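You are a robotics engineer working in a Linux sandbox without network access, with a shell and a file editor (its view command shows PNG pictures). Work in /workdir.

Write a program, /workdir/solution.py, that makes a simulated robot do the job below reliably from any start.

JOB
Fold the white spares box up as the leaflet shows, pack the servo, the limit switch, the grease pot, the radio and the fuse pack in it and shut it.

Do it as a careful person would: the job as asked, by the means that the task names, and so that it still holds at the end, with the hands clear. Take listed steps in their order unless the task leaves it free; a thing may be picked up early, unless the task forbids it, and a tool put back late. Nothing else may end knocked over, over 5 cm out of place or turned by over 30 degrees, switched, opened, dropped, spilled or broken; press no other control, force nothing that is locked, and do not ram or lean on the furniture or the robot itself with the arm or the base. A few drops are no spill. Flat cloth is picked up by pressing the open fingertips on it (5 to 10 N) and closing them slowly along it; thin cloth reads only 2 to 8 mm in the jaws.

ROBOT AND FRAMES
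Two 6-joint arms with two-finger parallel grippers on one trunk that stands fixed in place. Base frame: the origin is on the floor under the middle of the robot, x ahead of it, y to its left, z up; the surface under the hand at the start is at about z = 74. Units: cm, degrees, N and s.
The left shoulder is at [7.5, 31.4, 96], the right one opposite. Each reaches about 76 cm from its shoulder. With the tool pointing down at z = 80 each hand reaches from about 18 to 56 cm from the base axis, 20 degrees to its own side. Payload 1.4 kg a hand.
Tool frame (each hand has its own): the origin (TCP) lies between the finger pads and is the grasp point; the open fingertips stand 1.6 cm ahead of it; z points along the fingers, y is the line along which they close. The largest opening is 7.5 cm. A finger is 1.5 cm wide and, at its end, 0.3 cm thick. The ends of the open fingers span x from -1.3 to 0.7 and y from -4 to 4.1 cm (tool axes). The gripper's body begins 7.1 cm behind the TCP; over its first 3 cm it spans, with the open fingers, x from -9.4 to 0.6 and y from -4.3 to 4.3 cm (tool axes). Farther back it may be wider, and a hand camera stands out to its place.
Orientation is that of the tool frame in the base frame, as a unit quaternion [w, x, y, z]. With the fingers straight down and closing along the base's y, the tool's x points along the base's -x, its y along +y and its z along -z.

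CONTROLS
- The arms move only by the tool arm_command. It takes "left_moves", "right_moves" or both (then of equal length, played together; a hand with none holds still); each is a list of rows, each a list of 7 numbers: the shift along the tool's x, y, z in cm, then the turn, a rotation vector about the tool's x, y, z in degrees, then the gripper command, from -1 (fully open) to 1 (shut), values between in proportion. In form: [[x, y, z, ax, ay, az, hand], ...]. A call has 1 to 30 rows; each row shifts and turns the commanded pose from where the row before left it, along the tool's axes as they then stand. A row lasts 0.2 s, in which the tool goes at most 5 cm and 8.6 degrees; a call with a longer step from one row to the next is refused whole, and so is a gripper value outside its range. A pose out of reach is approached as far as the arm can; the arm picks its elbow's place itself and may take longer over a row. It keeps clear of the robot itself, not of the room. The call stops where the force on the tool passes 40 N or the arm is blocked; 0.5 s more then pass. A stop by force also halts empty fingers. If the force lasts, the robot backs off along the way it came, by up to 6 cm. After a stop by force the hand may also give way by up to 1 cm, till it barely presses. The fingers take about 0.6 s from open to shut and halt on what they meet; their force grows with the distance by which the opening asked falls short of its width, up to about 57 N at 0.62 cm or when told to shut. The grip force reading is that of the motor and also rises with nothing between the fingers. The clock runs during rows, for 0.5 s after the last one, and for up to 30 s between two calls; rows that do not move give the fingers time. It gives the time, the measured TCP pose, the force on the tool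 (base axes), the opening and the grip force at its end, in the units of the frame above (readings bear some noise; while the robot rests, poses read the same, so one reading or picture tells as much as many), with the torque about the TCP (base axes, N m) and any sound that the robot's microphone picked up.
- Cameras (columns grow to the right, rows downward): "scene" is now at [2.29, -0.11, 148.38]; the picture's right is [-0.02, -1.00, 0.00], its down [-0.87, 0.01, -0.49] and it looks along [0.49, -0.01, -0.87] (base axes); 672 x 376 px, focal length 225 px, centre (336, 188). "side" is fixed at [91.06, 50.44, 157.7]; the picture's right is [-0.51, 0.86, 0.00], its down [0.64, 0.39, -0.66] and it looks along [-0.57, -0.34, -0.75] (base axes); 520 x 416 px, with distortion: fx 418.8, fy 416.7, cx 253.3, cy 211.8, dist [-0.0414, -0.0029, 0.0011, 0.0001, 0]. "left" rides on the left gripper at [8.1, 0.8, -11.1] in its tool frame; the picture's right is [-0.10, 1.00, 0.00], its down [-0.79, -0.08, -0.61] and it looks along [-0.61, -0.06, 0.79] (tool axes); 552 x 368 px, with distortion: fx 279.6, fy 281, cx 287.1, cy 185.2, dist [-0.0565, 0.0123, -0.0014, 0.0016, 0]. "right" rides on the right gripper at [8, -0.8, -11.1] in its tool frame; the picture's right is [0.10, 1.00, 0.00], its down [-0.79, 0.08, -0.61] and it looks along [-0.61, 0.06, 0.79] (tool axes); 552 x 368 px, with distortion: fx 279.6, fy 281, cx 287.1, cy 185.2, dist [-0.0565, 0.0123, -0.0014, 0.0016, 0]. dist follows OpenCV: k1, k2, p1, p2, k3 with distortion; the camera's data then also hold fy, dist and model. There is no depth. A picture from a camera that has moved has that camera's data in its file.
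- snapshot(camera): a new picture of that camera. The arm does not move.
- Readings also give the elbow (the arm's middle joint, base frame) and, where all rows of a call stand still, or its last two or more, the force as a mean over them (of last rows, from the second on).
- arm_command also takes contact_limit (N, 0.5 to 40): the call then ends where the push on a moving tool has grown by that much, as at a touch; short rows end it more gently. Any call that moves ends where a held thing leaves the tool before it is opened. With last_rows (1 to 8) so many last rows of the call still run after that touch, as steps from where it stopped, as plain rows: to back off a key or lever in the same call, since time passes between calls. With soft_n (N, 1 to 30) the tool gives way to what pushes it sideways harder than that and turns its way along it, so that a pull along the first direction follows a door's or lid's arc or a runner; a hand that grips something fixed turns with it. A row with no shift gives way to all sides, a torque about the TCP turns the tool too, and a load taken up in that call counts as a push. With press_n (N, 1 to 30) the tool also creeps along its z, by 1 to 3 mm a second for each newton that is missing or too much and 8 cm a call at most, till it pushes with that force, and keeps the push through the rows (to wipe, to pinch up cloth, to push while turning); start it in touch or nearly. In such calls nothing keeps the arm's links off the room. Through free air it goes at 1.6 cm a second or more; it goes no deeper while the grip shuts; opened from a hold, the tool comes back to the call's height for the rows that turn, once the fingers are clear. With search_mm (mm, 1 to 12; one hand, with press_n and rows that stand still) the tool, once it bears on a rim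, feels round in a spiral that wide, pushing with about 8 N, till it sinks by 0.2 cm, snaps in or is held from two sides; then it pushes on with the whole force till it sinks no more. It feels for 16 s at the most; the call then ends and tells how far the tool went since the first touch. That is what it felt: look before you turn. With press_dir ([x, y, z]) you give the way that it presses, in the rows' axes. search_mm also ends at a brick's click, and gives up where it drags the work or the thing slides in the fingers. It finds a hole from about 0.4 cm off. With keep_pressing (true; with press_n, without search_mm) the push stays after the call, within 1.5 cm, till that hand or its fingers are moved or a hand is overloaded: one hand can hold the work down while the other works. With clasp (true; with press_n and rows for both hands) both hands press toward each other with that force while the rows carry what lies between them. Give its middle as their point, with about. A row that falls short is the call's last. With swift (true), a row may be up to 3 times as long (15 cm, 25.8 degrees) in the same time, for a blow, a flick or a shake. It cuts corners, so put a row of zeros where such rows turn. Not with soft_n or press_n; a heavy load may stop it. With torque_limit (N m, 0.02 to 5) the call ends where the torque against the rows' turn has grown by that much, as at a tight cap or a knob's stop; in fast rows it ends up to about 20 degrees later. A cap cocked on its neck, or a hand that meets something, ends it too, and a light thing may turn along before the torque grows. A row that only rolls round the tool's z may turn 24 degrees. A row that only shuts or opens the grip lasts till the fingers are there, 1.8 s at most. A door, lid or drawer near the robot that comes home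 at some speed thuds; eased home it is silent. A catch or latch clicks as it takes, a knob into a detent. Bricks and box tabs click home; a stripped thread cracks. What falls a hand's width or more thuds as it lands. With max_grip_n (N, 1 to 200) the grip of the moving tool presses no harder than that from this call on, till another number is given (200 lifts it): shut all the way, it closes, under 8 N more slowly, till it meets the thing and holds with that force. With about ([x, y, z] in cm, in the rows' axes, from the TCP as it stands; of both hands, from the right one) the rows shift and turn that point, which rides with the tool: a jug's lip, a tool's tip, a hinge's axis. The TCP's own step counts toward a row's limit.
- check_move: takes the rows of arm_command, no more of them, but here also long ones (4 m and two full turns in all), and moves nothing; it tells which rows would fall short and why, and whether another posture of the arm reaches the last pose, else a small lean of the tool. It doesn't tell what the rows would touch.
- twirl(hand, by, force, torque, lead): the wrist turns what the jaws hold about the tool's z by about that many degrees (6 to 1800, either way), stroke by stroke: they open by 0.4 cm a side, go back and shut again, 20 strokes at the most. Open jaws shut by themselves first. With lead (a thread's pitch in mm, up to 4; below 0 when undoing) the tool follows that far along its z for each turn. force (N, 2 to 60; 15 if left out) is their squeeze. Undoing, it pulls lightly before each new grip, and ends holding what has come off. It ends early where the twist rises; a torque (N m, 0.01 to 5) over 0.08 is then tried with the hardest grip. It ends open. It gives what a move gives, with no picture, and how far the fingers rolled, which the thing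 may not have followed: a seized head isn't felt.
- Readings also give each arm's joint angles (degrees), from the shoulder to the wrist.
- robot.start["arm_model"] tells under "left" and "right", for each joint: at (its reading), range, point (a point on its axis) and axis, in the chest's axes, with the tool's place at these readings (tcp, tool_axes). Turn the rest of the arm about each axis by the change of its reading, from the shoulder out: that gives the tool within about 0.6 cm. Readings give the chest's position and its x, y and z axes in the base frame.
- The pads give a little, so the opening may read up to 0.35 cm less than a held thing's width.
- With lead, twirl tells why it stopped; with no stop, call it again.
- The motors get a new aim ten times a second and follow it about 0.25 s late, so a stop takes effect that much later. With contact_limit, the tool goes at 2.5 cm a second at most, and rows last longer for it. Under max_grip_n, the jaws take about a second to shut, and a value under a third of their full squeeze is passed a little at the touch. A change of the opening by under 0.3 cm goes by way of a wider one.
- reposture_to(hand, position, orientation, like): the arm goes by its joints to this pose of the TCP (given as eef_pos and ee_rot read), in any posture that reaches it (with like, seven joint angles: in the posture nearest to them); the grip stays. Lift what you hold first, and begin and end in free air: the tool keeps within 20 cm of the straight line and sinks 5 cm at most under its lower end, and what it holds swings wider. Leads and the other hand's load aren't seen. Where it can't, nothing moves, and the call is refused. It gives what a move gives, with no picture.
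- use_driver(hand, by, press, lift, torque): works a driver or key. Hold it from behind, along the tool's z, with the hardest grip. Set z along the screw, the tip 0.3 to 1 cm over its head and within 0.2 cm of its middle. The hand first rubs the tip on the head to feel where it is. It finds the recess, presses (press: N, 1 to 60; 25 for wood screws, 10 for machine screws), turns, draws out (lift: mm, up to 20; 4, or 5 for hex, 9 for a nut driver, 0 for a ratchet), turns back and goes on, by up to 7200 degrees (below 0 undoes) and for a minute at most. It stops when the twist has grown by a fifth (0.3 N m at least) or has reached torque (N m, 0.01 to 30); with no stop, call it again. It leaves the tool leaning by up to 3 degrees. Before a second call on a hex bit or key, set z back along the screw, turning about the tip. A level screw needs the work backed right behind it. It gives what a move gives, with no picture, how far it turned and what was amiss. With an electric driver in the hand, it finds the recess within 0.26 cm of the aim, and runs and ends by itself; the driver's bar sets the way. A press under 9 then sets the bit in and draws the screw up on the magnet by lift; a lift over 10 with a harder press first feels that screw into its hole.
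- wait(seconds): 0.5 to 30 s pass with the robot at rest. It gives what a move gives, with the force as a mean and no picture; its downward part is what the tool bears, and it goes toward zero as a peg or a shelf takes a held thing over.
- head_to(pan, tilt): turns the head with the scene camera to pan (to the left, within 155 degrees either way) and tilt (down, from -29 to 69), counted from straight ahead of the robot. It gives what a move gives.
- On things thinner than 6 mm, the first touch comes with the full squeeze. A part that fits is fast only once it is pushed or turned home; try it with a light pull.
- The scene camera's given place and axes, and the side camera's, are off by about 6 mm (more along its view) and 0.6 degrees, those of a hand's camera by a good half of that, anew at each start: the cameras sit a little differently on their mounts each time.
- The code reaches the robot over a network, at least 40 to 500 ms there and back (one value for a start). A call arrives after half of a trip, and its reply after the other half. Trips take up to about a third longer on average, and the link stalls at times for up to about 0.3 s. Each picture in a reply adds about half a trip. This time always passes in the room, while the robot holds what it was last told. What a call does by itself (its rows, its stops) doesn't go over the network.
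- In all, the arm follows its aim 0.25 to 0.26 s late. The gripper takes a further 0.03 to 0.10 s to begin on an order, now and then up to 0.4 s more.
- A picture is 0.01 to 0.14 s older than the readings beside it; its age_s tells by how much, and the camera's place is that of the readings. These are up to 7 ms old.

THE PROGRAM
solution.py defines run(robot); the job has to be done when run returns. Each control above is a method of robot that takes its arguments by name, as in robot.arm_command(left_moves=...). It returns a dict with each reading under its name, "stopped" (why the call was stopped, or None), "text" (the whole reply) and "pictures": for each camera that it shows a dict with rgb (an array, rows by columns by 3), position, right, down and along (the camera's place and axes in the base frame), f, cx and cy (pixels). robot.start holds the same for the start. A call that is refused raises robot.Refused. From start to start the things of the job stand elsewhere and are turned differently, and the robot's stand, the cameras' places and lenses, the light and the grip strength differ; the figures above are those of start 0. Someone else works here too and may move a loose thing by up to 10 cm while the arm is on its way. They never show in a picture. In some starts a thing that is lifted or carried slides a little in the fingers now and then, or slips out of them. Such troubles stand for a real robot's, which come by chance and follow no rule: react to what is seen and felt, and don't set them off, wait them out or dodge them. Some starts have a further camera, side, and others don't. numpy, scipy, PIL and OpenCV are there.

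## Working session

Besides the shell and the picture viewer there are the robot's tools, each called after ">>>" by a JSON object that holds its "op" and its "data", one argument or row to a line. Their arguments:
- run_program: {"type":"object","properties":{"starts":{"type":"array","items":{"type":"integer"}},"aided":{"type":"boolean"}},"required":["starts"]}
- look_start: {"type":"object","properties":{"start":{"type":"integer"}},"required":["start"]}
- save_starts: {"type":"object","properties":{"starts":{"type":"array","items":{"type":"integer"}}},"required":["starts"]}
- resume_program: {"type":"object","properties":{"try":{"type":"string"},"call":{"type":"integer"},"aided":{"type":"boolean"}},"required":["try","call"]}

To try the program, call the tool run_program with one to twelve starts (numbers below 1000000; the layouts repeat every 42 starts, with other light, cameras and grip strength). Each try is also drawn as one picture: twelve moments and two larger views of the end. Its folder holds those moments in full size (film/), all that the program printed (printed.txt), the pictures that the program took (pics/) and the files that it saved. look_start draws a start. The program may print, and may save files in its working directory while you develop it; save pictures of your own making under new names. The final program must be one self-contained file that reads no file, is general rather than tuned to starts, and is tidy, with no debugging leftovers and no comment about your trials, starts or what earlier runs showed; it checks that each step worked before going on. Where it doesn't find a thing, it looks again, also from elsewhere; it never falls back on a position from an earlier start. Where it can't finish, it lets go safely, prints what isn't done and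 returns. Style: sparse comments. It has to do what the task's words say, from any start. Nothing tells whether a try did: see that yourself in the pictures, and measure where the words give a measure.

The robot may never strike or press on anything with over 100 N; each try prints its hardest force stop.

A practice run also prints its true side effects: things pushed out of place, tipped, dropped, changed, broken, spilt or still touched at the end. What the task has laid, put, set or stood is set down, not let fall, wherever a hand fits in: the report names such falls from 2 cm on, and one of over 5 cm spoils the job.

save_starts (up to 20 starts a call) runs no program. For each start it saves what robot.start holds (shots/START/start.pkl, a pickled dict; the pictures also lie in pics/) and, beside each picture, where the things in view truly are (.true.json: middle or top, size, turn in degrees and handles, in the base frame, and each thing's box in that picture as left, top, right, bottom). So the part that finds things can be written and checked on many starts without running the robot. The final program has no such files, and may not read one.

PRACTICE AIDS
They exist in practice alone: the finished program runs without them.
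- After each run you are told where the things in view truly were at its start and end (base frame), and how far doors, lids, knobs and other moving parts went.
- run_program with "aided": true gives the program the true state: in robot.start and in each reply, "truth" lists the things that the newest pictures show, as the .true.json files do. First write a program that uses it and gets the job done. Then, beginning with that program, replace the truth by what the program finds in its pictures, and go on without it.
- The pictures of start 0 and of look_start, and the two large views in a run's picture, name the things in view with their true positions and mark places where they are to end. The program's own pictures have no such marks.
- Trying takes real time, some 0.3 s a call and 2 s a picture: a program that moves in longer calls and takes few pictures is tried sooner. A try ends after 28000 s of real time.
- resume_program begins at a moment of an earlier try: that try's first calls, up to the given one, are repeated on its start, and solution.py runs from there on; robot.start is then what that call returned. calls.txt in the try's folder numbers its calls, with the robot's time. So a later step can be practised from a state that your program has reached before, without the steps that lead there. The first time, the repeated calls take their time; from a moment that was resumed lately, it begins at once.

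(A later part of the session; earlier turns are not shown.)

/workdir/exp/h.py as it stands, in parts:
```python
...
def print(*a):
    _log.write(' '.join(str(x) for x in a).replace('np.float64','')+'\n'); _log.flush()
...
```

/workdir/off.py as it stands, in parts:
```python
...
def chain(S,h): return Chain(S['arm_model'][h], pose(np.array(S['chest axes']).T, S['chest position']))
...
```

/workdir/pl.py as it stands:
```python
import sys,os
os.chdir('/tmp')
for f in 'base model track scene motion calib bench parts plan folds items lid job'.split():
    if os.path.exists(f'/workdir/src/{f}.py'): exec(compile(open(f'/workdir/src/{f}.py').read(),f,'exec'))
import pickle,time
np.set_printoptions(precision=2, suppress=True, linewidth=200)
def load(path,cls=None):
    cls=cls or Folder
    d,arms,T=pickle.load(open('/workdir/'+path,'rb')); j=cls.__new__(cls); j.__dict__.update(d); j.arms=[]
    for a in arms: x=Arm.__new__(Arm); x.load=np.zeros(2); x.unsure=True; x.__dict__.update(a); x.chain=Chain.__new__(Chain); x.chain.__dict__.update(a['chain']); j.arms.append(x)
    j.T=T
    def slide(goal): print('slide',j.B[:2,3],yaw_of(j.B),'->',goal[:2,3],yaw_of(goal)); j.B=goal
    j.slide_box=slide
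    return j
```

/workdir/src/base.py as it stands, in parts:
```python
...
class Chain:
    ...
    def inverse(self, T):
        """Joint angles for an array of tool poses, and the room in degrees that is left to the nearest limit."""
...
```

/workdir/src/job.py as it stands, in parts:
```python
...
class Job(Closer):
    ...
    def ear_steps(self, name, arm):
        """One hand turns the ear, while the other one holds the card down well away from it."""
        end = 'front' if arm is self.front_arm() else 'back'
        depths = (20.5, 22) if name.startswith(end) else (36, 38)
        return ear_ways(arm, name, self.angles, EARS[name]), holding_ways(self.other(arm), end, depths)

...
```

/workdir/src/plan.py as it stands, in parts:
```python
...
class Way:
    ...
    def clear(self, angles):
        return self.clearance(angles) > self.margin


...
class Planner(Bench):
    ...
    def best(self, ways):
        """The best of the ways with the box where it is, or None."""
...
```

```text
truly, parts that move: white spares box left lid wing turns from 90 (shut) to 0 (open) degrees: 0 at the start, 0 to 161.4 on the way, 95.3 at the end; white spares box left back ear turns from 90 (shut) to 0 (open) degrees: 0 at the start, 0 to 156.2 on the way, 89.4 at the end; white spares box lid turns from 90 (shut) to 0 (open) degrees: -0 at the start, -0.3 to 93.8 on the way, 93.8 at the end; white spares box back wall turns from 90 (shut) to 0 (open) degrees: -0 at the start, -2.6 to 90.5 on the way, 87.5 at the end; white spares box lid flap turns from 90 (shut) to 0 (open) degrees: 0 at the start, 0 to 122.1 on the way, 85.9 at the end; white spares box right lid wing turns from 90 (shut) to 0 (open) degrees: 0 at the start, 0 to 164.1 on the way, 97.5 at the end; white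 spares box right back ear turns from 90 (shut) to 0 (open) degrees: 0 at the start, -0.1 to 139.8 on the way, 89.4 at the end; white spares box right side turns from 90 (shut) to 0 (open) degrees: -0 at the start, -0 to 130.8 on the way, 89.1 at the end

start 77: the program ran to its end; ended at 1763 s after 1023 calls; force stops 8, the hardest at 40 N; side effects: none; picture: runs/078_start77/film.png
truly, at the start (base frame, cm): white spares box middle [45.3, 12.4, 74.1], turned -17.0 degrees; servo middle [34.2, -10.8, 75.0], turned 172.0 degrees; white spares box inside top [45.4, 12.6, 74.3], turned -17.0 degrees; limit switch middle [38.2, -17.8, 74.9], turned 168.0 degrees; grease pot middle [55.9, -12.8, 75.2], turned 138.0 degrees; radio middle [35.9, 57.4, 75.0], turned 2.0 degrees; fuse pack middle [64.0, 52.0, 75.1], turned -67.0 degrees; white spares box left front ear middle [31.3, 4.3, 74.1], turned to -0.0 degrees (shut 90.0, open 0.0); white spares box inner wall middle [40.4, -4.0, 74.1], turned to 0.0 degrees (shut 90.0, open 0.0); white spares box wall top middle [41.2, -1.4, 74.1], turned to -0.0 degrees (shut 90.0, open 0.0); white spares box front wall middle [42.0, 1.3, 74.1], turned to -0.0 degrees (shut 90.0, open 0.0); white spares box left side middle [34.7, 15.6, 74.1], turned to 0.0 degrees (shut 90.0, open 0.0); white spares box right front ear middle [52.6, -2.0, 74.1], turned to -0.0 degrees (shut 90.0, open 0.0); white spares box left lid wing middle [42.2, 37.4, 74.1], turned to 0.0 degrees (shut 90.0, open 0.0); white spares box left back ear middle [38.0, 26.7, 74.1], turned to 0.0 degrees (shut 90.0, open 0.0); white spares box right side middle [56.0, 9.2, 74.1], turned to 0.0 degrees (shut 90.0, open 0.0)
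truly, at the end (base frame, cm): white spares box middle [36.9, 11.6, 74.1], turned -19.0 degrees; servo middle [31.4, 8.9, 75.3], turned 161.0 degrees; white spares box inside top [36.9, 11.8, 74.3], turned -19.0 degrees; limit switch middle [39.5, 5.7, 75.2], turned 161.0 degrees; grease pot middle [37.6, 12.2, 75.5], turned -135.0 degrees; radio middle [33.7, 17.0, 75.3], turned 70.0 degrees; fuse pack middle [42.3, 15.9, 75.4], turned 162.0 degrees; gear motor middle [38.0, -49.5, 75.9], turned -90.0 degrees; white spares box left lid wing middle [35.1, 36.7, 74.9], turned to 24.4 degrees (shut 90.0, open 0.0); battery cell middle [38.5, -43.0, 75.7], turned -90.0 degrees; battery cell middle [38.5, -37.5, 75.7], turned -90.0 degrees; white spares box lid flap middle [47.5, 41.9, 76.0], turned to 70.2 degrees (shut 90.0, open 0.0); parts board middle [43.5, -41.5, 75.0], turned -90.0 degrees; line sensor middle [39.0, -31.5, 75.8], turned -90.0 degrees; rover wheel middle [49.0, -50.5, 77.6], turned -172.0 degrees; white spares box lid middle [44.4, 33.1, 74.1], turned to -0.0 degrees (shut 90.0, open 0.0)
truly, parts that move: white spares box left front ear turns from 90 (shut) to 0 (open) degrees: -0 at the start, -0 to 141.4 on the way, 89.6 at the end; white spares box inner wall turns from 90 (shut) to 0 (open) degrees: 0 at the start, 0 to 127.4 on the way, 90.8 at the end; white spares box wall top turns from 90 (shut) to 0 (open) degrees: -0 at the start, -2.6 to 89.8 on the way, 88.4 at the end; white spares box front wall turns from 90 (shut) to 0 (open) degrees: -0 at the start, -2.9 to 93 on the way, 89.4 at the end; white spares box left side turns from 90 (shut) to 0 (open) degrees: 0 at the start, 0 to 126.6 on the way, 89.2 at the end; white spares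 box right front ear turns from 90 (shut) to 0 (open) degrees: -0 at the start, -0.1 to 132.7 on the way, 89.6 at the end; white spares box left lid wing turns from 90 (shut) to 0 (open) degrees: 0 at the start, 0 to 48.8 on the way, 24.4 at the end; white spares box left back ear turns from 90 (shut) to 0 (open) degrees: 0 at the start, 0 to 157.4 on the way, 90 at the end

start 81: the program ran to its end; ended at 1973 s after 1026 calls; force stops 1, the hardest at 43 N; side effects: none; picture: runs/078_start81/film.png
truly, at the start (base frame, cm): white spares box middle [45.5, 4.5, 74.1], turned -20.0 degrees; servo middle [49.1, -23.4, 75.0], turned 117.0 degrees; white spares box inside top [45.5, 4.6, 74.3], turned -20.0 degrees; limit switch middle [40.7, -19.0, 74.9], turned 152.0 degrees; grease pot middle [73.3, -16.0, 75.2], turned 152.0 degrees; radio middle [56.4, 45.4, 75.0], turned -35.0 degrees; fuse pack middle [37.8, 50.0, 75.1], turned 30.0 degrees; white spares box left back ear middle [39.0, 19.2, 74.1], turned to 0.0 degrees (shut 90.0, open 0.0); white spares box left lid wing middle [43.9, 29.6, 74.1], turned to 0.0 degrees (shut 90.0, open 0.0); white spares box back wall middle [49.5, 15.4, 74.1], turned to -0.0 degrees (shut 90.0, open 0.0); white spares box left side middle [35.0, 8.3, 74.1], turned to 0.0 degrees (shut 90.0, open 0.0); white spares box lid middle [53.3, 25.8, 74.1], turned to 0.0 degrees (shut 90.0, open 0.0); battery cell middle [43.5, -42.5, 75.7], turned -90.0 degrees; battery cell middle [43.5, -48.0, 75.7], turned -90.0 degrees; line sensor middle [44.0, -36.5, 75.8], turned -90.0 degrees; gear motor middle [43.0, -54.5, 75.9], turned -90.0 degrees
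truly, at the end (base frame, cm): white spares box middle [40.4, -2.2, 74.1], turned -6.0 degrees; servo middle [44.7, -7.4, 75.3], turned 81.0 degrees; white spares box inside top [40.4, -2.0, 74.3], turned -6.0 degrees; limit switch middle [35.2, -6.8, 75.2], turned 174.0 degrees; grease pot middle [40.5, -2.8, 75.5], turned 55.0 degrees; radio middle [46.9, -3.5, 75.3], turned -96.0 degrees; fuse pack middle [34.1, -2.0, 75.4], turned -97.0 degrees; battery cell middle [43.5, -48.0, 75.7], turned -90.0 degrees; gear motor middle [43.0, -54.5, 75.9], turned -90.0 degrees; battery cell middle [43.5, -42.5, 75.7], turned -90.0 degrees; line sensor middle [44.0, -36.5, 75.8], turned -90.0 degrees; parts board middle [48.5, -46.5, 75.0], turned -90.0 degrees; rover wheel middle [54.0, -55.5, 77.6], turned -172.0 degrees; long spacer middle [55.0, -49.0, 76.3], turned -90.0 degrees; long spacer middle [55.0, -44.8, 76.3], turned -90.0 degrees; long spacer middle [55.0, -40.6, 76.3], turned -90.0 degrees
truly, parts that move: white spares box left back ear turns from 90 (shut) to 0 (open) degrees: 0 at the start, 0 to 172 on the way, 165.9 at the end; white spares box left lid wing turns from 90 (shut) to 0 (open) degrees: 0 at the start, 0 to 162.1 on the way, 103.8 at the end; white spares box back wall turns from 90 (shut) to 0 (open) degrees: -0 at the start, -12.9 to 34 on the way, 22.8 at the end; white spares box left side turns from 90 (shut) to 0 (open) degrees: 0 at the start, 0 to 130.5 on the way, 88.7 at the end; white spares box lid turns from 90 (shut) to 0 (open) degrees: 0 at the start, -0.2 to 131.7 on the way, 121.7 at the end; white spares box lid flap turns from 90 (shut) to 0 (open) degrees: 0 at the start, 0 to 115.6 on the way, 66.8 at the end; white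 spares box right lid wing turns from 90 (shut) to 0 (open) degrees: 0 at the start, 0 to 162.4 on the way, 104 at the end; white spares box right back ear turns from 90 (shut) to 0 (open) degrees: 0 at the start, -2.4 to 172 on the way, 165.8 at the end
```

```bash
cd /workdir; ./sm 078 42 43 45 64 69 73 | sed -E 's/^([^:]*:).*\|6\|/\1/' | cut -c1-500; echo; ./sm 078 49 62 81 | sed -E 's/^([^:]*:).*\|5\|/\1/' | cut -c1-1300
```

```text
start42: [830]seat [842]hoist→9,0 [856]seat [866]raise_back→43,3 |7| [887]tuck_flap→88,92 |8|
start43: [784]seat [795]hoist→11,-2 [809]seat [818]raise_back→27,20 |7| [838]tuck_flap→97,84 |8|
start45: [807]seat [817]hoist→10,0 [831]seat [841]raise_back→41,5 |7| [860]tuck_flap→94,88 |8|
start64: [846]seat [858]hoist→9,0 [872]seat [883]raise_back→36,12 |7| [902]tuck_flap→88,92 |8|
start69: [817]seat [828]hoist→12,-4 [845]seat [855]raise_back→26,25 |7| [874]tuck_flap→98,85 |8|
start73: [785]seat [797]hoist→8,2 [811]seat [823]raise_back→35,11 |7| [843]tuck_flap→87,94 |8|

start49: [613]grasp servoR (0, np.True_) m1.24 m1.55 [635]grasp limit switchR (0, False) m1.34 m1.34 [655]grasp grease potR (33, np.True_) m1.16→(sh0.68) m1.38 [676]grasp radioL (0, np.True_) m1.22→(sh0.65)→(sh0.65) m1.23 [697]grasp fuse packL (33, np.True_) m1.17 m1.00 [709]grasp fuse packL (24, False) m1.49→(sh0.66)→(sh0.66) m1.26 |6| [729]seat [741]hoist→10,0 [756]seat [767]raise_back→26,25 |7| [786]tuck_flap→54,47 [826]tuck_flap→59,42 [844]tuck_flap→54,48 [862]tuck_flap !875FORCE→86,9 STOP the lid did not stay shut
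start62: [713]grasp servoR (0, np.True_) m1.19 m1.22 [735]grasp limit switchR (0, False) m1.41→(sh0.62)→(sh0.59) m1.40 [758]grasp grease potR (-15, np.True_) m1.70→(sh0.68) m1.60 [783]grasp radioL (24, np.True_) m1.26 [787]grasp radioL (0, np.True_) m1.52→(sh0.60)→(sh0.61) m1.34 [808]grasp fuse packL (12, np.True_) m1.53 [810]grasp fuse packL (12, np.True_) m1.05→(sh0.64)→(sh0.67) m1.15 |6| [830]seat [841]hoist→10,-3(sh0.65) [856]seat [865]hoist→3,10(sh0.67) [880]seat [889]raise_back→18,37(sh0.65) |7| [908]tuck_flap→23,69(sh0.59) [947]tuck_flap→25,67(sh0.57) [987]tuck_flap→26,66(sh0.60) [1025]tuck_flap→25,68(sh0.62) STOP the lid did not stay shut
start81: [650]grasp servoR (0, np.True_) m1.40 m1.42 [674]grasp limit switchR (12, False) m1.50 [676]grasp limit switchR (0, False) m1.40 m1.38 [696]grasp grease potR (50, np.True_) m1.27 m1.15 [709]grasp grease potR (33, True) m0.92 m1.45 [730]grasp radioL (12, np.True_) m1.18 m1.29 [753]grasp fuse packL (0, np.True_) m1.55 m0.09 [771]grasp fuse packL (0, np.True_) m1.59→(sh0.69) m1.37 |6| [792]seat [804]hoist→9,-1 [819]seat [831]hoist→5,9 [844]seat [855]raise_back→22,33/44 |7| [874]tuck_flap→23,68 [913]tuck_flap→27,63(sh0.46) [949]tuck_flap→81,-0(sh0.48) [983]tuck_flap MOVED 996 servo [43.7, -11.2, 75.3] [44.5, -6.1, 75.3] MOVED 996 limit switch [34.2, -10.6, 75.2] [35.0, -5.5, 75.2] MOVED 996 grease pot [39.5, -6.6, 75.5] [40.3, -1.5, 75.5] MOVED 996 radio [46.2, -7.1, 75.3] [46.9, -1.9, 75.3] MOVED 996 fuse pack [32.9, -5.2, 75.4] [33.6, -0.3, 75.4] MOVED 996 box [39.5, -6.2, 74.1] [40.2, -0.9, 74.1]→32,66(sh0.52) STOP the lid did not stay shut
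```

```bash
cd /workdir; ./sm 078 61 66 77 | cut -c1-2200
```

```text
start61: |1| [45]s-: l→8 l→20 l-12→20 l→35 l→56 >(45.6,10.9,4) l→67 l→69 l→69 l24→76 [222]s+: l→14 l→39 l→76 |2| [274]be-L→91 [295]be+L→90 >(46.5,7.2,10) [326]fe-R→82 >(40.6,6.7,-15) ♪thud [355]fe+R→82 |3| >(40.9,6.6,4) [386]roll: l24→9 l24→8 >(39.1,7.0,8) r12→15 l24→23 [476]lift front→31,64 >(36.5,0.9,-8) [510]tuck ♪click, click [552]seat |4| [567]w+: l→24 l→52 l→90 l→99 [642]w-: l→23 l !667FORCE→22 l !678FORCE→28 l→38 l→75 l→96 [743]flap: l→16 l→70 |5| [775]grasp servoR (0, np.True_) m1.28 m1.45 [797]grasp limit switchR (24, np.True_) m1.13 m0.94 [817]grasp grease potL (12, np.True_) m0.01 STOP the grease pot was not found
start66: |1| [45]s+: r24→5 r24→20 r24→35 r24→73 r24→78 [140]s-: r12→8 r24→29 r24→76 |2| [201]be-L→91 >(44.9,2.3,-29) [231]fe+R→81 >(38.7,5.0,-23) [260]be+L→83 >(46.6,2.2,9) [293]fe-R→82 |3| [313]roll: r24→0 >(38.7,-3.1,-9) ♪thud r12→3/9 >(40.6,-4.9,-13) r→28 [391]lift front→35,61 [414]tuck ♪click, click [461]seat |4| [476]w-: l→14 >(38.4,-4.0,-0) l-12→35 l→69 l→90 l-12→95 [593]w+: l→13 l→37 l→82 l→97 [670]flap: l→13 l→71(sh0.67) |5| [702]grasp servoR (0, np.True_) m0.32 [710]grasp servoR (50, np.True_) m0.47 [717]grasp servoR (50, np.True_) m0.48 [724]grasp servoR (50, np.True_) m0.46 [731]grasp servoR (50, np.True_) m0.48 [738]grasp servoR (50, np.True_) m0.47 [745]grasp servoR (50, np.True_) m0.46 [752]grasp servoR (50, np.True_) m0.46 STOP the servo could not be packed
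start77: |1| [45]s-: l→15 l-12→34 l-12 !89FORCE→35 l→67 >(38.7,13.4,-10) l→71 l→74 [161]s+: l→5 l→20 l→28 l→56 l→73 l→78 |2| [267]be-L→91 [289]be+L→75 [310]be+L→90 >(42.7,16.0,22) [342]fe-R→82 >(34.5,13.2,-16) [373]fe+R→77 |3| [391]roll: l12→9/16 l12→27 >(41.2,13.2,33) [439]lift front→38,61 >(37.0,16.1,-23) [474]tuck ♪click, click [524]seat |4| [540]w+: l→14 l→73 l !585FORCE→73 l12→94 [613]w-: l→10 l24 !637FORCE→10 l !648FORCE→81/12 l12→6 l→24 l !701FORCE→22 >(36.6,12.5,-15) l-12 !725FORCE→30 l-12 !737FORCE→30 l !749FORCE→88/25 [753]flap: l→29/20 l→72 |5| [791]grasp servoR (0, np.True_) m1.31 m1.39 [812]grasp limit switchR (12, False) m1.32 m1.32 [832]grasp grease potR (24, np.True_) m1.32 m1.23 [854]grasp radioL (0, np.True_) m1.37 m1.43 [875]grasp fuse packL (33, False) m1.36 m1.17 |6| [899]seat [911]hoist→0,0 [924]seat [935]hoist→0,0 [948]seat [959]hoist→0,0 [972]seat [983]hoist→0,0 [996]seat [1007]hoist→0,0 STOP the back wall did not come up
```

```bash
cd /workdir; ./tr 078_start62 838 910 l | cut -c1-140 | grep -v -E "seat|press|settle|approac|pin_aim"; grep -E "^\[(8[2-9]|90)[0-9] .*look" runs/078_start62/log.txt | cut -c1-330; ls runs/078_start62/pics | tail -30 | tr '\n' ' '
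```

```text
842 travel 88,0?,-0,69?,97,89? p7.6,21.3,7.90 e-0.3,0.3,0.0 w2.96 g0 F0,0,2 
843 travel 88,0?,-0,69?,97,89? p7.7,21.1,5.42 e-0.2,0.1,0.1 w2.96 g0 F1,0,2 
846 hoist 88,0?,0,69?,98,89? p8.0,21.0,2.14 e0.1,-0.0,-0.1 w0.21 g59 F-5,1,2 
847 hoist 88,18,25,69?,98,89? p8.1,15.9,10.50 e0.2,0.4,0.1 w0.21 g59 F-6,7,-0 
848 hoist 87,20,24,69?,97,89? p7.6,16.1,10.53 e-0.3,0.6,0.2 w0.21 g59 F-6,6,0 
849 hoist 88,20?,8,69?,97,89? p7.7,19.9,5.49 e-0.2,0.1,-0.3 w0.21 g59 F7,-3,-3 
850 hoist 88,20?,7,69?,97,89? p7.9,19.8,5.47 e-0.0,0.1,-0.4 w2.51 g0 F5,-1,-2 
851 hoist 88,20?,7,69?,97,89? p8.0,20.9,9.08 e0.5,-0.2,-0.5 w2.51 g0 F-0,-0,-3 
852 travel 88,20?,7?,69?,97?,89? p-12.2,55.3,22.52 e0.3,0.0,-0.2 w7.47 g0 F4,3,2 
853 travel 88,20?,7?,69?,97?,89? p-13.3,55.6,22.75 e0.3,-0.1,-0.2 w7.47 g0 F1,0,0 
854 lift_of 87,20?,7?,69?,97?,89? p-13.4,55.6,22.76 e0.3,-0.0,-0.2 w7.47 g0 F3,3,0 
857 travel 89,87,92 p-13.0,55.7,22.77 e0.2,-0.1,-0.2 w7.47 g0 F2,1,1 
866 travel 89,20?,7,69?,97,89? p7.7,21.0,9.53 e-0.2,0.4,-0.1 w3.04 g0 F-0,-0,3 
867 travel 89,20?,7,69,97,89? p7.7,21.0,6.74 e-0.2,0.4,-0.1 w3.04 g0 F-1,0,3 
870 hoist 89,20?,7,69?,99,89? p7.9,20.6,3.78 e0.0,-0.1,-0.1 w0.19 g59 F2,2,2 
871 hoist 89,20?,27,69?,99,89? p7.9,15.8,10.47 e0.0,0.3,0.1 w0.19 g60 F-6,8,-0 
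872 hoist 89,20?,26,69?,99,89? p7.9,15.7,10.46 e0.0,0.2,0.1 w0.19 g59 F-5,6,-1 
873 hoist 89,20?,12,69?,98,89? p7.9,19.6,5.76 e0.0,-0.1,-0.1 w0.19 g59 F7,-3,-0 
874 hoist 89,20?,9,69?,97,89? p7.9,19.6,5.81 e-0.0,-0.2,-0.0 w2.49 g0 F-2,-0,-2 
875 hoist 89,20?,9,69?,97,89? p7.8,21.1,9.38 e0.3,-0.0,-0.2 w2.49 g0 F-1,-1,-3 
876 travel 89,20?,9?,69?,97?,89? p-13.0,55.9,22.78 e0.2,0.1,-0.2 w7.49 g0 F4,3,2 
877 travel 89,20?,9?,69?,97?,89? p-13.0,55.8,22.79 e0.2,0.1,-0.2 w7.49 g0 F4,5,2 
890 travel 89,20?,9,69,97?,89? p-0.4,33.8,7.35 e-0.4,0.2,-0.1 w0.01 g45 F-2,0,2 
891 push 89,20?,9,69,97?,89? p-0.2,33.8,1.38 e-0.2,0.2,-0.1 w0.01 g45 F-1,0,2 
893 push 89,20?,10,69,97,89 p0.4,29.9,3.17 e0.4,0.2,-0.5 w0.01 g45 F2,2,-4 
894 push 89,20?,18,69,97,89 p0.4,28.2,7.26 e0.4,0.3,-0.4 w0.01 g45 F1,3,-4 
895 push 89,20?,29,69,97,89 p0.5,25.3,10.75 e0.5,0.1,-0.4 w0.01 g46 F2,3,-2 
896 push 89,20?,39,69,97,89 p0.5,22.1,13.65 e0.5,0.2,-0.3 w0.01 g46 F1,3,-3 
897 push 89,20?,51,69,97,89 p0.1,18.7,15.56 e0.1,0.2,-0.4 w0.01 g46 F1,2,-4 
898 push 89,20?,64,69,97,89 p-0.1,15.1,16.78 e-0.1,0.2,-0.3 w0.01 g45 F0,2,-4 
899 push 89,20?,79,69,97,89 p-0.2,11.3,17.37 e-0.2,0.0,-0.1 w0.01 g46 F-7,4,1 
900 push 89,20?,86,69,97,89 p-0.2,8.1,17.31 e-0.2,0.3,0.2 w0.01 g45 F-6,9,3 
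901 push 89,20?,84,69,98,92 p-0.2,6.8,17.08 e-0.2,0.1,0.4 w0.01 g45 F-3,6,7 
902 raise_b 89,20?,85,69,99,94 p-0.2,6.6,16.97 e-0.2,-0.0,0.3 w0.01 g45 F-1,2,4 
903 back_of 89,20?,43,69,97,90 p0.2,25.1,11.15 e0.2,-0.1,0.0 w0.01 g45 F-0,-2,2 
904 back_of 89,20?,43,69,97?,90? p0.5,30.1,10.97 e0.5,-0.2,-0.2 w0.01 g45 F-5,-3,-1 
905 travel 89,20?,43?,69?,97?,90? p-13.0,55.7,23.08 e0.1,-0.1,0.1 w7.49 g0 F-0,-1,1 
906 lift_of 88,20?,43?,69?,97?,90? p-13.1,55.7,23.02 e0.1,-0.1,0.0 w7.49 g0 F-1,-3,1 
907 travel 88?,20?,43?,69,97?,90? p-13.0,55.7,23.01 e0.1,-0.2,0.0 w7.49 g0 F-1,-2,0 
[829 2809r] look left  B=(35.9,-8.3,-2.8) true(35.4,-7.5,-1) front=87/89 roll=190/179 flap=64/69? side+=89/90 front ear+=82/90 back ear+=77/78 wing+=98/97? side-=86/89 front ear-=82/90? back ear-=89/89 wing-=87/89? share 0.67
[856 2975r] look  back,lid B=(35.3,-8.4,-2.9) true(35.0,-7.6,-1) front=87/89? roll=190/179? back=10/20? lid=-3/7? flap=65/69 side+=89/89? front ear+=82/90? back ear+=78/80? wing+=98/97? side-=87/89? front ear-=82/90? back ear-=88/89? wing-=86/89? share 0.65
[880 3105r] look  back,lid B=(35.1,-8.5,-3.1) true(34.8,-7.7,-1) front=87/89? roll=190/179? back=3/20? lid=10/9? flap=65/69 side+=89/89? front ear+=82/90? back ear+=79/80? wing+=98/97? side-=87/89? front ear-=82/90? back ear-=89/89? wing-=85/89? share 0.67
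[908 3243r] look  back,lid B=(35.1,-8.6,-2.3) true(34.8,-7.8,-1) front=87/89? roll=190/179? back=18/20? lid=37/43? flap=67/69 side+=89/89? front ear+=82/90? back ear+=79/80? wing+=100/97? side-=87/89? front ear-=82/90? back ear-=89/91? wing-=85/90? share 0.65
835_scene.json 835_scene.png 844_left.json 844_left.png 845_scene.json 845_scene.png 846_left.json 846_left.png 848_left.json 848_left.png 850_left.json 850_left.png 856_left.json 856_left.png 857_scene.json 857_scene.png 866_left.json 866_left.png 867_scene.json 867_scene.png 868_left.json 868_left.png 894_scene.json 894_scene.png 918_scene.json 918_scene.png 946_scene.json 946_scene.png 985_scene.json 985_scene.png 
```

```bash
cd /workdir; cat mont.py show; for s in 42 43 45 49 62 64 69 73 81; do echo $s; grep -E "look.* back,lid" runs/078_start$s/log.txt | head -3 | sed -E 's/.*B=(\([^)]*\)) true(\([^)]*\))/\1\2/; s/front[^=]*=[^ ]* //g; s/roll=[^ ]* //; s/side.=[^ ]* //g' | cut -c1-200; done
```

```text
import sys
from PIL import Image, ImageDraw
def mont(files, cols, out, crop=None, scale=1.0, labels=None):
    ims=[]
    for i,f in enumerate(files):
        im=Image.open(f).convert('RGB') if isinstance(f,str) else f
        if crop: im=im.crop(crop)
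        if scale!=1: im=im.resize((int(im.width*scale),int(im.height*scale)),Image.LANCZOS)
        d=ImageDraw.Draw(im); d.text((3,3),labels[i] if labels else (f[-22:] if isinstance(f,str) else ''),fill=(255,255,0))
        ims.append(im)
    w=max(i.width for i in ims);h=max(i.height for i in ims)
    rows=(len(ims)+cols-1)//cols
    M=Image.new('RGB',(w*cols,h*rows))
    for i,im in enumerate(ims): M.paste(im,((i%cols)*w,(i//cols)*h))
    M.save(out)
#!/usr/bin/env python3
import sys,glob,os
sys.path.insert(0,'/workdir')
from mont import *
d=sorted(glob.glob('/workdir/runs/*'),key=lambda x:int(os.path.basename(x).split('_')[0]))[-1]
a=sys.argv[1:]
if a and a[0].startswith('runs'): d='/workdir/'+a.pop(0)
print(d)
if os.path.exists(d+'/log.txt') and '-q' not in a: print(open(d+'/log.txt').read())
p=open(d+'/printed.txt').read()
if p.strip() and '-q' not in a: print(p[-1500:])
f=[x for x in sorted(glob.glob(d+'/pics/*.png')) if '/000_' not in x]
a=[x for x in a if x!='-q']
if a: f=eval('f'+a[0])
if f: mont([Image.open(x).rotate(0 if 'side' in x or 'scene' in x else 180) for x in f],3 if len(f)<=9 else 4,'/workdir/v/a.png',labels=[x[-14:] for x in f],scale=0.9 if len(f)<=9 else 0.7)
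42
(37.8,-0.5,-8.0)(38.9,-0.6,-8) back=9/0? flap=67/71? back ear+=85/85? wing+=101/100? back ear-=91/90? wing-=95/97? share 0.87
(37.7,-0.6,-7.8)(38.8,-0.8,-8) back=43/0? lid=3/12? flap=69/70 back ear+=86/86? wing+=101/100? back ear-=91/90? wing-=94/97? share 0.89
(38.2,-0.7,-6.8)(39.2,-0.9,-7) back=88/88? lid=92/93? flap=69/87? back ear+=86/89? wing+=101/99? back ear-=91/90? wing-=94/97? share 0.72
43
(39.6,-4.0,0.6)(39.2,-3.6,1) back=11/0? lid=-2/-1? flap=65/70? back ear+=84/85? wing+=99/98? back ear-=88/89? wing-=91/94? share 0.78
(39.7,-4.1,0.5)(39.2,-3.6,1) back=27/0? lid=20/9? flap=64/69? back ear+=83/86? wing+=99/98? back ear-=88/89? wing-=91/94? share 0.80
(40.2,-3.0,0.9)(39.4,-3.8,1) back=97/87? lid=84/92? flap=66/87? back ear+=84/89? wing+=99/98? back ear-=88/90? wing-=91/94? share 0.84
45
(37.3,-4.8,-11.5)(37.5,-4.3,-11) back=10/0? flap=54/58 back ear+=84/84? wing+=91/90? back ear-=91/90? wing-=85/86? share 0.77
(37.3,-4.8,-11.3)(37.5,-4.3,-11) back=41/0? lid=5/7? flap=55/58 back ear+=85/85? wing+=92/90? back ear-=90/90? wing-=84/86? share 0.81
(38.2,-4.1,-9.8)(38.1,-4.1,-9) back=94/88? lid=88/93? flap=58/86? back ear+=85/89? wing+=92/90? back ear-=90/90? wing-=84/87? share 0.75
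49
(38.1,-3.5,-8.1)(37.9,-3.3,-7) back=10/0? flap=71/73 back ear+=82/83? wing+=100/99? back ear-=87/87? wing-=91/92? share 0.87
(38.1,-3.7,-8.6)(37.9,-3.3,-8) back=26/0? lid=25/17? flap=68/72 back ear+=82/83? wing+=100/99? back ear-=87/88? wing-=90/92? share 0.85
(38.1,-4.4,-8.3)(38.0,-4.1,-8) back=54/72? lid=47/57? flap=67/60? back ear+=82/88? wing+=100/99? back ear-=87/89? wing-=90/92? share 0.81
62
(35.3,-8.4,-2.9)(35.0,-7.6,-1) back=10/20? lid=-3/7? flap=65/69 back ear+=78/80? wing+=98/97? back ear-=88/89? wing-=86/89? share 0.65
(35.1,-8.5,-3.1)(34.8,-7.7,-1) back=3/20? lid=10/9? flap=65/69 back ear+=79/80? wing+=98/97? back ear-=89/89? wing-=85/89? share 0.67
(35.1,-8.6,-2.3)(34.8,-7.8,-1) back=18/20? lid=37/43? flap=67/69 back ear+=79/80? wing+=100/97? back ear-=89/91? wing-=85/90? share 0.65
64
(37.4,-0.9,-11.9)(37.5,-1.5,-13) back=9/0? flap=66/70? back ear+=88/88? wing+=100/99? back ear-=90/90? wing-=94/97? share 0.84
(37.3,-0.9,-11.9)(37.5,-1.6,-13) back=36/0? lid=12/12? flap=67/69 back ear+=89/89? wing+=100/99? back ear-=91/90? wing-=94/96? share 0.83
(37.8,-0.7,-10.1)(37.9,-1.5,-11) back=88/88? lid=92/92? flap=67/88? back ear+=89/90? wing+=101/99? back ear-=91/90? wing-=94/96? share 0.82
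69
(39.0,-1.5,-11.6)(39.8,-1.6,-12) back=12/0? lid=-4/-2? flap=55/59 back ear+=88/88? wing+=100/98? back ear-=83/84? wing-=92/97 share 0.85
(39.0,-1.7,-11.7)(39.7,-1.7,-12) back=26/0? lid=25/16? flap=56/59 back ear+=88/88? wing+=100/98? back ear-=84/88? wing-=92/97 share 0.82
(39.8,-0.5,-8.7)(40.0,-1.7,-9) back=98/88? lid=85/93? flap=58/87? back ear+=88/90? wing+=100/98? back ear-=85/90? wing-=92/97? share 0.96
73
(43.9,3.3,2.6)(44.3,3.4,3) back=8/9? lid=2/1 flap=68/70 back ear+=82/83? wing+=99/98? back ear-=89/89? wing-=91/95 share 0.82
(44.0,3.3,2.5)(44.4,3.4,3) back=35/9? lid=11/7 flap=68/70 back ear+=83/85? wing+=99/98? back ear-=88/89? wing-=91/95 share 0.85
(44.1,3.4,2.8)(44.6,3.5,3) back=87/88? lid=94/94? flap=68/86? back ear+=83/89? wing+=99/98? back ear-=88/89? wing-=91/95? share 0.73
81
(38.8,-1.2,-3.5)(40.0,-2.4,-5) back=9/0? lid=-1/6? flap=63/67 back ear+=84/84? wing+=98/96? back ear-=91/79? wing-=93/96 share 0.82
(38.6,-1.4,-4.0)(39.9,-2.6,-5) back=5/0? lid=9/9 flap=64/67 back ear+=84/84? wing+=97/96? back ear-=91/80? wing-=93/96 share 0.83
(38.6,-1.4,-3.4)(39.9,-2.6,-5) back=22/0? lid=33/44 flap=65/66 back ear+=85/85? wing+=98/96? back ear-=91/91? wing-=93/96 share 0.87
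```

```bash
cd /workdir; for s in 42 43 45 49 62 64 69 73 81; do ./sm 078 $s | sed -E 's/^([^:]*:).*\|2\|/\1/; s/\|3\|.*//'; done; grep -n "ear back ear+" runs/078_start{49,73,62}/log.txt
```

```text
start42: [212]be+L→86 [232]fe-R→83 >(37.4,10.5,6) [263]be-L→91 >(35.6,7.5,0) [295]fe+R→82 
start43: [190]be-L→90 [210]fe+R→81 >(39.5,3.7,-18) [240]be+L→85 >(43.4,1.0,2) [272]fe-R→81 
start45: [243]be-L→91 [262]fe+R→78 >(45.3,-7.3,-0) [291]fe-R→82 >(39.5,-1.4,5) [321]be+L→84 
start49: [168]be+L→79 [186]be-R→90 [207]be+L→82 [227]fe-R→82 >(37.6,-1.5,17) [257]fe+R→82 
start62: [205]be-R→91 [227]fe-R→82 >(40.3,-8.3,25) >(38.9,-8.1,25) [272]fe+R→80 >(36.9,-2.3,18) [305]be+L→80 
start64: [198]be-L→91 [217]be+L→78 [236]be+L→91 >(38.2,6.1,-2) [265]fe+R→82 >(40.3,6.4,8) >(40.3,3.7,11) [303]fe-R→81 
start69: [239]be-L→91 >(41.4,3.7,-7) [269]be+L→89 [294]fe+R→81 >(43.2,3.8,4) [327]fe-R→100/81 
start73: [150]be+L→78 [169]fe-R→82 >(46.4,15.0,33) [199]be+L→80 >(48.2,12.0,32) [231]be-R→89 >(40.3,9.0,-22) [260]fe+R→81 
start81: [189]be-L→91 >(40.4,9.2,-21) [218]be+L→85 >(40.5,9.3,-24) [251]fe+R→80 >(46.3,6.1,11) [279]fe-R→82 
runs/078_start49/log.txt:19:[168] ear back ear+ left
runs/078_start49/log.txt:23:[207] ear back ear+ left
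runs/078_start73/log.txt:17:[150] ear back ear+ left
runs/078_start73/log.txt:23:[199] ear back ear+ left
runs/078_start62/log.txt:33:[305] ear back ear+ left
```

```bash
cd /workdir; ./tr 078_start49 168 228 b "ear|let_go|press|settle" | cut -c1-150; echo; ./tr 078_start62 305 326 b "ear|let_go" | cut -c1-150;  ./tr 078_start69 269 292 b "ear|let_go" | cut -c1-150; grep -E "^\[(168|186|207|227) .*look" runs/078_start49/log.txt | cut -c1-200
```

```text
171 settle -0?,78 r p-0.1,-12.9,0.65 e-0.1,-0.1,-0.0 w0.00 g42 F-6,1,2 
172 press -0?,78 r p-0.1,-12.9,0.25 e-0.1,-0.0,0.1 w0.00 g42 F-6,-0,4 
173 press -0?,78 r p-0.2,-12.9,-0.09 e-0.2,-0.1,-0.0 w0.00 g42 F3,-2,18 
174 press -0?,78 r p-0.2,-12.9,-0.07 e-0.2,-0.1,-0.2 w0.00 g42 F3,-3,17 
176 approac -0,78 l p9.5,12.3,3.59 e-0.1,0.3,0.5 w3.99 g0 F-1,-1,2 r p-0.2,-12.9,-0.07 e-0.2,-0.1,-0.2 w0.00 g41 F2,-3,16 
177 settle -0,78 l p9.6,12.1,2.97 e-0.0,0.1,-0.1 w3.99 g0 F-6,6,2 r p-0.2,-12.9,-0.07 e-0.2,-0.1,-0.2 w0.00 g42 F1,-3,17 
178 fold_ea 0,92 l p8.7,12.1,2.63 e0.2,0.1,-0.5 w0.19 g54 F7,-3,0 r p-0.1,-12.9,-0.09 e-0.1,-0.0,-0.2 w0.00 g41 F-5,-2,16 
179 fold_ea 136,84 l p5.5,6.8,2.74 e-2.1,1.0,-0.4 w0.29 g54 F5,-3,1 r p0.3,-13.0,-0.07 e0.3,-0.2,-0.2 w0.00 g42 F-1,-1,15 
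180 fold_ea 138,82 r p0.3,-13.0,-0.07 e0.3,-0.2,-0.2 w0.00 g42 F-0,-1,16 
181 fold_ea 90,84 l p4.9,8.9,3.11 e-0.6,0.2,-0.1 w0.20 g54 F-9,6,1 r p0.4,-13.0,-0.08 e0.4,-0.2,-0.2 w0.00 g42 F-0,-2,16 
182 let_go 80,78 l p5.6,8.7,2.99 e0.1,-0.1,-0.2 w2.51 g0 F-5,5,1 r p0.4,-13.0,-0.08 e0.4,-0.2,-0.2 w0.00 g42 F-0,-2,15 
183 let_go 80,76 l p5.8,8.4,6.95 e0.2,-0.3,-0.7 w2.51 g0 F0,-1,-3 r p0.4,-13.0,-0.08 e0.4,-0.2,-0.2 w0.00 g42 F-0,-1,15 
190 settle 0,76? l p3.1,29.0,0.66 e0.1,0.1,-0.0 w0.02 g41 F-0,1,4 
191 settle 0,76? l p2.9,28.9,0.56 e-0.1,0.0,-0.1 w0.02 g41 F2,1,1 
192 press 0,76? l p2.9,28.9,0.13 e-0.1,0.1,-0.0 w0.02 g41 F-1,1,2 
193 press 0,76? l p2.9,29.0,-0.13 e-0.1,0.2,-0.0 w0.02 g41 F3,4,19 
194 press 0,76? l p2.9,29.0,-0.08 e-0.1,0.2,-0.2 w0.02 g41 F3,3,10 
195 press 0,76? l p2.9,29.0,-0.11 e-0.1,0.2,-0.1 w0.02 g41 F3,4,17 
197 approac 0,76 l p2.9,29.0,-0.11 e-0.1,0.2,-0.1 w0.02 g41 F3,4,17 r p-9.7,12.1,3.23 e-0.2,0.1,0.2 w3.99 g0 F-1,-1,3 
198 settle 0,76 l p2.9,29.0,-0.11 e-0.1,0.2,-0.1 w0.02 g41 F2,4,16 r p-9.5,12.1,3.06 e-0.0,0.1,0.0 w3.99 g0 F-1,1,3 
199 fold_ea 0,79 l p2.9,29.0,-0.10 e-0.1,0.1,-0.1 w0.02 g41 F2,3,17 r p-9.1,12.1,3.06 e0.1,0.1,0.0 w0.21 g54 F-7,-5,4 
200 fold_ea 156,79 l p2.9,29.0,-0.11 e-0.1,0.1,-0.1 w0.02 g40 F2,3,17 r p-7.8,5.8,3.26 e0.2,-0.1,-0.0 w0.21 g54 F4,-1,5 
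201 fold_ea 157,79 l p2.9,29.0,-0.11 e-0.1,0.1,-0.1 w0.02 g41 F1,3,16 r p-7.9,5.7,3.25 e0.1,-0.1,-0.0 w0.21 g54 F3,0,4 
202 fold_ea 93,79 l p2.9,29.0,-0.10 e-0.1,0.1,-0.1 w0.02 g41 F1,4,17 r p-5.8,8.7,3.68 e0.3,-0.0,0.0 w0.19 g54 F-9,-5,2 
203 let_go 91,76 l p2.9,29.0,-0.10 e-0.1,0.1,-0.1 w0.02 g41 F2,3,17 r p-5.8,8.7,3.74 e0.3,-0.0,0.1 w2.51 g0 F0,-0,-1 
204 let_go 91,76 l p2.9,29.0,-0.10 e-0.1,0.1,-0.1 w0.02 g41 F1,2,16 r p-5.5,8.9,7.59 e0.5,0.2,-0.5 w2.51 g0 F2,-1,-3 
211 settle 80,76 r p-0.1,-12.9,0.60 e-0.1,-0.0,-0.1 w0.00 g41 F-9,2,2 
212 press 80,76 r p0.0,-13.0,0.24 e0.0,-0.1,0.1 w0.00 g42 F-1,0,2 
213 press 80,76 r p-0.1,-12.9,-0.09 e-0.1,-0.1,0.0 w0.00 g41 F1,-2,18 
214 press 80,76 r p-0.1,-12.9,-0.07 e-0.1,-0.1,-0.1 w0.00 g42 F-6,-1,16 
216 approac 79,76 l p6.5,9.7,3.99 e0.1,0.3,0.4 w4.00 g0 F-1,0,2 r p-0.1,-12.9,-0.07 e-0.1,-0.1,-0.1 w0.00 g41 F-4,-0,17 
217 settle 79,76 l p6.5,9.5,3.66 e0.1,0.1,0.1 w4.00 g0 F-8,7,1 r p-0.1,-12.9,-0.07 e-0.1,-0.1,-0.1 w0.00 g41 F-3,-0,15 
218 settle 79,76 l p6.4,9.4,3.47 e0.0,-0.1,-0.1 w4.00 g0 F1,-1,2 r p-0.1,-12.9,-0.07 e-0.1,-0.1,-0.1 w0.00 g40 F-3,-2,16 
219 fold_ea 78,76 l p6.2,9.3,3.31 e0.1,-0.1,-0.3 w0.22 g54 F8,-5,2 r p-0.1,-12.9,-0.07 e-0.1,-0.0,-0.1 w0.00 g41 F-3,0,14 
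220 fold_ea 139,75 l p6.0,6.9,3.08 e-2.0,1.0,-0.2 w0.25 g54 F-7,6,0 r p0.3,-12.9,-0.09 e0.3,-0.1,-0.1 w0.00 g42 F-0,-1,15 
221 fold_ea 140,74 l p6.0,6.8,3.09 e-2.0,1.0,-0.2 w0.29 g54 F3,-1,2 r p0.4,-13.0,-0.09 e0.4,-0.1,-0.1 w0.00 g41 F-1,-1,15 
222 fold_ea 89,74 l p5.4,8.8,3.61 e-0.6,0.1,0.0 w0.23 g54 F-7,9,3 r p0.5,-13.0,-0.11 e0.5,-0.2,-0.2 w0.00 g41 F0,-1,15 
223 let_go 83,74 l p5.3,9.0,3.73 e-0.7,0.3,0.1 w2.52 g0 F-0,1,0 r p0.5,-13.0,-0.10 e0.5,-0.2,-0.2 w0.00 g41 F0,-1,16 
224 let_go 83,74 l p6.1,8.1,7.36 e0.1,-0.6,-0.7 w2.52 g0 F1,-1,-3 r p0.5,-13.0,-0.10 e0.5,-0.2,-0.2 w0.00 g41 F0,-0,16 

312 approac -1,80 l p9.2,12.2,3.23 e-0.1,0.2,0.2 w4.01 g0 F-1,-0,2 r p-0.1,-13.0,-0.33 e-0.1,-0.1,-0.2 w0.01 g44 F4,-1,13 
314 fold_ea 0,84 l p9.1,11.9,2.95 e0.1,-0.1,-0.1 w0.24 g59 F6,-6,3 r p-0.1,-13.0,-0.33 e-0.1,-0.1,-0.2 w0.01 g45 F3,-1,14 
315 fold_ea 136,81 l p5.9,6.9,3.23 e-1.9,1.0,0.0 w0.27 g59 F1,2,2 r p-0.0,-13.3,-0.34 e-0.0,-0.5,-0.3 w0.01 g44 F3,-5,16 
316 fold_ea 138,80 l p6.0,6.8,3.26 e-1.8,1.0,0.1 w0.29 g59 F-3,4,2 r p-0.0,-13.3,-0.34 e-0.0,-0.5,-0.3 w0.01 g44 F2,-4,14 
317 fold_ea 90,79 l p5.2,8.8,3.57 e-0.6,0.1,0.1 w0.21 g59 F-8,8,3 r p-0.1,-13.3,-0.35 e-0.1,-0.4,-0.3 w0.01 g44 F2,-3,15 
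318 let_go 80,79 l p5.1,8.9,3.66 e-0.7,0.2,0.2 w2.50 g0 F-6,5,1 r p-0.1,-13.3,-0.35 e-0.1,-0.4,-0.3 w0.01 g45 F2,-3,15 
319 let_go 80,78 l p6.1,8.4,7.54 e0.3,-0.3,-0.4 w2.50 g0 F1,-0,-3 r p-0.1,-13.3,-0.34 e-0.1,-0.4,-0.2 w0.01 g44 F2,-4,15 
282 approac -0,78 l p9.4,12.2,3.15 e-0.2,0.2,0.1 w4.01 g0 F-1,-0,3 r p-0.1,-13.0,-0.26 e-0.1,-0.1,-0.3 w0.01 g41 F-0,-2,16 
286 fold_ea 0,92 l p8.8,12.0,2.82 e0.2,0.0,-0.3 w0.21 g53 F11,-1,-0 r p-0.1,-13.0,-0.24 e-0.1,-0.1,-0.3 w0.01 g41 F0,-3,14 
287 fold_ea 154,88 l p7.5,5.9,3.08 e-0.1,0.1,-0.1 w0.21 g53 F-8,3,-1 r p-0.1,-13.0,-0.25 e-0.1,-0.1,-0.3 w0.01 g42 F-0,-1,13 
288 fold_ea 154,88 l p7.5,5.9,3.07 e-0.1,0.1,-0.1 w0.21 g53 F-6,2,-0 r p-0.1,-12.9,-0.26 e-0.1,-0.1,-0.3 w0.01 g41 F-0,-0,14 
289 fold_ea 93,87 l p5.5,8.7,2.99 e-0.0,0.0,-0.2 w0.21 g53 F8,-3,-1 r p-0.1,-12.9,-0.26 e-0.1,-0.1,-0.3 w0.01 g40 F-1,-1,14 
290 let_go 90,78 l p5.6,8.7,3.00 e0.0,0.0,-0.2 w2.50 g0 F6,-2,-3 r p-0.1,-12.9,-0.26 e-0.1,-0.1,-0.3 w0.01 g41 F0,-1,14 
291 let_go 90,78 l p6.0,8.6,7.30 e0.4,-0.1,-0.4 w2.50 g0 F2,-0,-2 r p-0.1,-12.9,-0.26 e-0.1,-0.1,-0.3 w0.01 g41 F-1,-1,14 
[168 465r] look left side- B=(44.1,2.1,21.3) true(43.8,2.3,22) side+=76/78? side-=75/76? share 0.82
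[186 543r] look left back ear+ B=(43.8,1.8,24.6) true(43.8,2.2,25) side+=75/76 back ear+=79/80 side-=74/76 share 0.86
[207 635r] look right back ear- B=(43.8,1.9,24.8) true(43.7,2.1,25) side+=75/76 back ear+=79/80 side-=76/76 back ear-=90/91 share 0.91
[227 716r] look left back ear+ B=(43.4,1.5,28.6) true(43.4,1.9,29) side+=73/74 back ear+=82/83 side-=75/76? back ear-=90/91 share 0.93
```

```bash
cd /workdir; sed -n '178,183p' runs/078_start49/calls.txt | cut -c1-400; ls runs/078_start49 | grep -v look_ | tr '\n' ' '; cat > /tmp/t.py <<'EOF'
exec(open('/workdir/pl.py').read())
for run,ck in (('078_start49',168),('078_start49',207),('078_start62',305),('078_start69',269),('078_start64',217),('078_start64',198),('078_start73',150),('078_start42',212)):
    j=load(f'runs/{run}/ck_{ck}.pkl',Job); arm=j.arms[0]
    steps=j.ear_steps('back ear+',arm); w=j.best([w for w in steps[0] if w.clear(j.angles)])
    if not w: print(run,'none'); continue
    q,room=arm.chain.inverse(j.B@w.path[[0,4,8,11]])
    print(run,ck,'cost',w.cost,'lo',arm.chain.lo,'hi',arm.chain.hi,'off',arm.offsets); print(q-arm.offsets, room, 'camera dir',w.path[11][:3,0],'z',w.path[11][:3,2])
EOF
python3 /tmp/t.py
```

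```text
178 313.8 s arm_command
179 318.8 s arm_command
180 323.4 s wait
181 326.4 s arm_command
182 327.6 s arm_command
183 328.8 s arm_command
calls.txt ck_113.pkl ck_130.pkl ck_147.pkl ck_168.pkl ck_186.pkl ck_207.pkl ck_227.pkl ck_246.pkl ck_257.pkl ck_278.pkl ck_295.pkl ck_312.pkl ck_336.pkl ck_347.pkl ck_388.pkl ck_404.pkl ck_424.pkl ck_439.pkl ck_45.pkl ck_457.pkl ck_467.pkl ck_479.pkl ck_503.pkl ck_523.pkl ck_539.pkl ck_559.pkl ck_581.pkl ck_597.pkl ck_613.pkl ck_62.pkl ck_624.pkl ck_634.pkl ck_644.pkl ck_654.pkl ck_665.pkl ck_675.pkl ck_686.pkl ck_696.pkl ck_708.pkl ck_718.pkl ck_728.pkl ck_729.pkl ck_756.pkl ck_786.pkl ck_80.pkl ck_826.pkl ck_844.pkl ck_862.pkl ck_883.pkl ck_95.pkl film film.png log.txt pics printed.txt solution.py trace.txt 078_start49 168 cost 1.0 lo [-148.  -88.    2.  -88.    2. -118.] hi [173. 118. 175.  88. 178. 118.] off [ 0.95  0.28 -0.01 -1.64  0.67 -2.9 ]
[[ 22.07  52.23  73.26  54.45  90.72 -42.85]
 [ 19.3   56.96  64.34  61.58  88.    11.84]
 [ 18.01  54.87  68.34  59.69  88.03  68.  ]
 [ 17.94  52.37  73.05  57.49  88.04 111.02]] [31.01 21.73 25.72  9.88] camera dir [-0.37 -0.93  0.01] z [-0.03 -0.   -1.  ]
078_start49 207 cost 0.0 lo [-148.  -88.    2.  -88.    2. -118.] hi [173. 118. 175.  88. 178. 118.] off [ 0.95  0.28 -0.01 -1.64  0.67 -2.9 ]
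[[ 16.56  61.79  56.24  70.59  82.78  33.53]
 [ 15.98  60.32  59.09  69.27  82.85  61.77]
 [ 15.74  58.4   62.68  67.63  82.88  90.35]
 [ 15.83  56.95  65.31  66.45  82.87 112.06]] [14.52 16.93 20.16  8.84] camera dir [-0.37 -0.93  0.06] z [-0.17 -0.   -0.99]
078_start62 305 cost 0.0 lo [-148.  -88.    2.  -88.    2. -118.] hi [173. 118. 175.  88. 178. 118.] off [ 0.96  0.32 -0.39 -2.74  0.64  0.9 ]
[[ 28.06  50.28  77.54  59.27  84.76 -43.8 ]
 [ 26.41  51.22  76.1   59.9   84.89  12.  ]
 [ 25.11  49.3   79.74  58.28  84.99  68.16]
 [ 25.12  47.05  83.74  56.52  84.99 111.26]] [31.48 30.84 32.47  5.84] camera dir [-0.37 -0.93  0.04] z [-0.11 -0.   -0.99]
078_start69 269 cost 2.0 lo [-148.  -88.    2.  -88.    2. -118.] hi [173. 118. 175.  88. 178. 118.] off [-0.82  0.37  0.46  0.95 -1.21  1.01]
[[ 20.54  53.29  69.27  51.26  79.87 -79.16]
 [ 22.04  51.02  73.57  44.25  86.8  -19.96]
 [ 24.85  52.69  70.3   48.03  98.48  39.29]
 [ 25.83  59.86  56.56  62.64 102.58  83.79]] [27.17 31.87 28.27 15.17] camera dir [-0.37 -0.91 -0.19] z [ 0.04  0.19 -0.98]
078_start64 217 cost 1.0 lo [-148.  -88.    2.  -88.    2. -118.] hi [173. 118. 175.  88. 178. 118.] off [-1.21  0.03  1.08 -0.02 -0.74 -3.52]
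[[ 23.11  52.83  71.46  52.69  91.28 -70.9 ]
 [ 21.55  60.52  56.79  63.54  90.26 -15.01]
 [ 19.99  59.87  58.06  62.93  90.31  40.89]
 [ 19.36  57.38  62.81  60.68  90.33  83.35]] [30.2  15.88 16.97 21.3 ] camera dir [-0.37 -0.93  0.01] z [-0.03 -0.   -1.  ]
078_start64 198 cost 1.0 lo [-148.  -88.    2.  -88.    2. -118.] hi [173. 118. 175.  88. 178. 118.] off [-1.21  0.03  1.08 -0.02 -0.74 -3.52]
[[ 23.07  51.79  73.43  51.76  91.3  -70.24]
 [ 21.46  59.15  59.43  62.25  90.24 -14.39]
 [ 19.9   58.49  60.71  61.64  90.29  41.5 ]
 [ 19.27  56.1   65.27  59.49  90.31  83.96]] [32.42 18.18 19.34 23.69] camera dir [-0.37 -0.93  0.01] z [-0.03 -0.   -1.  ]
078_start73 150 cost 0.0 lo [-148.  -88.    2.  -88.    2. -118.] hi [173. 118. 175.  88. 178. 118.] off [-1.    0.46 -0.17  1.   -2.49  0.92]
[[  2.96  52.97  72.32  60.41  87.25 -54.24]
 [  1.45  54.53  69.78  61.53  87.44   1.71]
 [  0.02  52.93  72.88  60.15  87.61  57.73]
 [ -0.21  50.53  77.15  58.29  87.64 100.6 ]] [26.59 25.47 26.85 16.48] camera dir [-0.37 -0.93  0.06] z [-0.15 -0.   -0.99]
078_start42 212 cost 0.0 lo [-148.  -88.    2.  -88.    2. -118.] hi [173. 118. 175.  88. 178. 118.] off [-0.64  0.52  0.62  1.49 -0.07  1.32]
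[[ 12.78  41.49  93.14  51.38  85.15 -61.94]
 [ 11.18  43.1   90.75  52.3   85.39  -6.07]
 [  9.43  42.15  92.54  51.59  85.66  49.65]
 [  8.97  40.22  95.73  50.37  85.73  92.29]] [35.13 34.21 34.91 24.39] camera dir [-0.37 -0.93  0.06] z [-0.17 -0.   -0.98]
```

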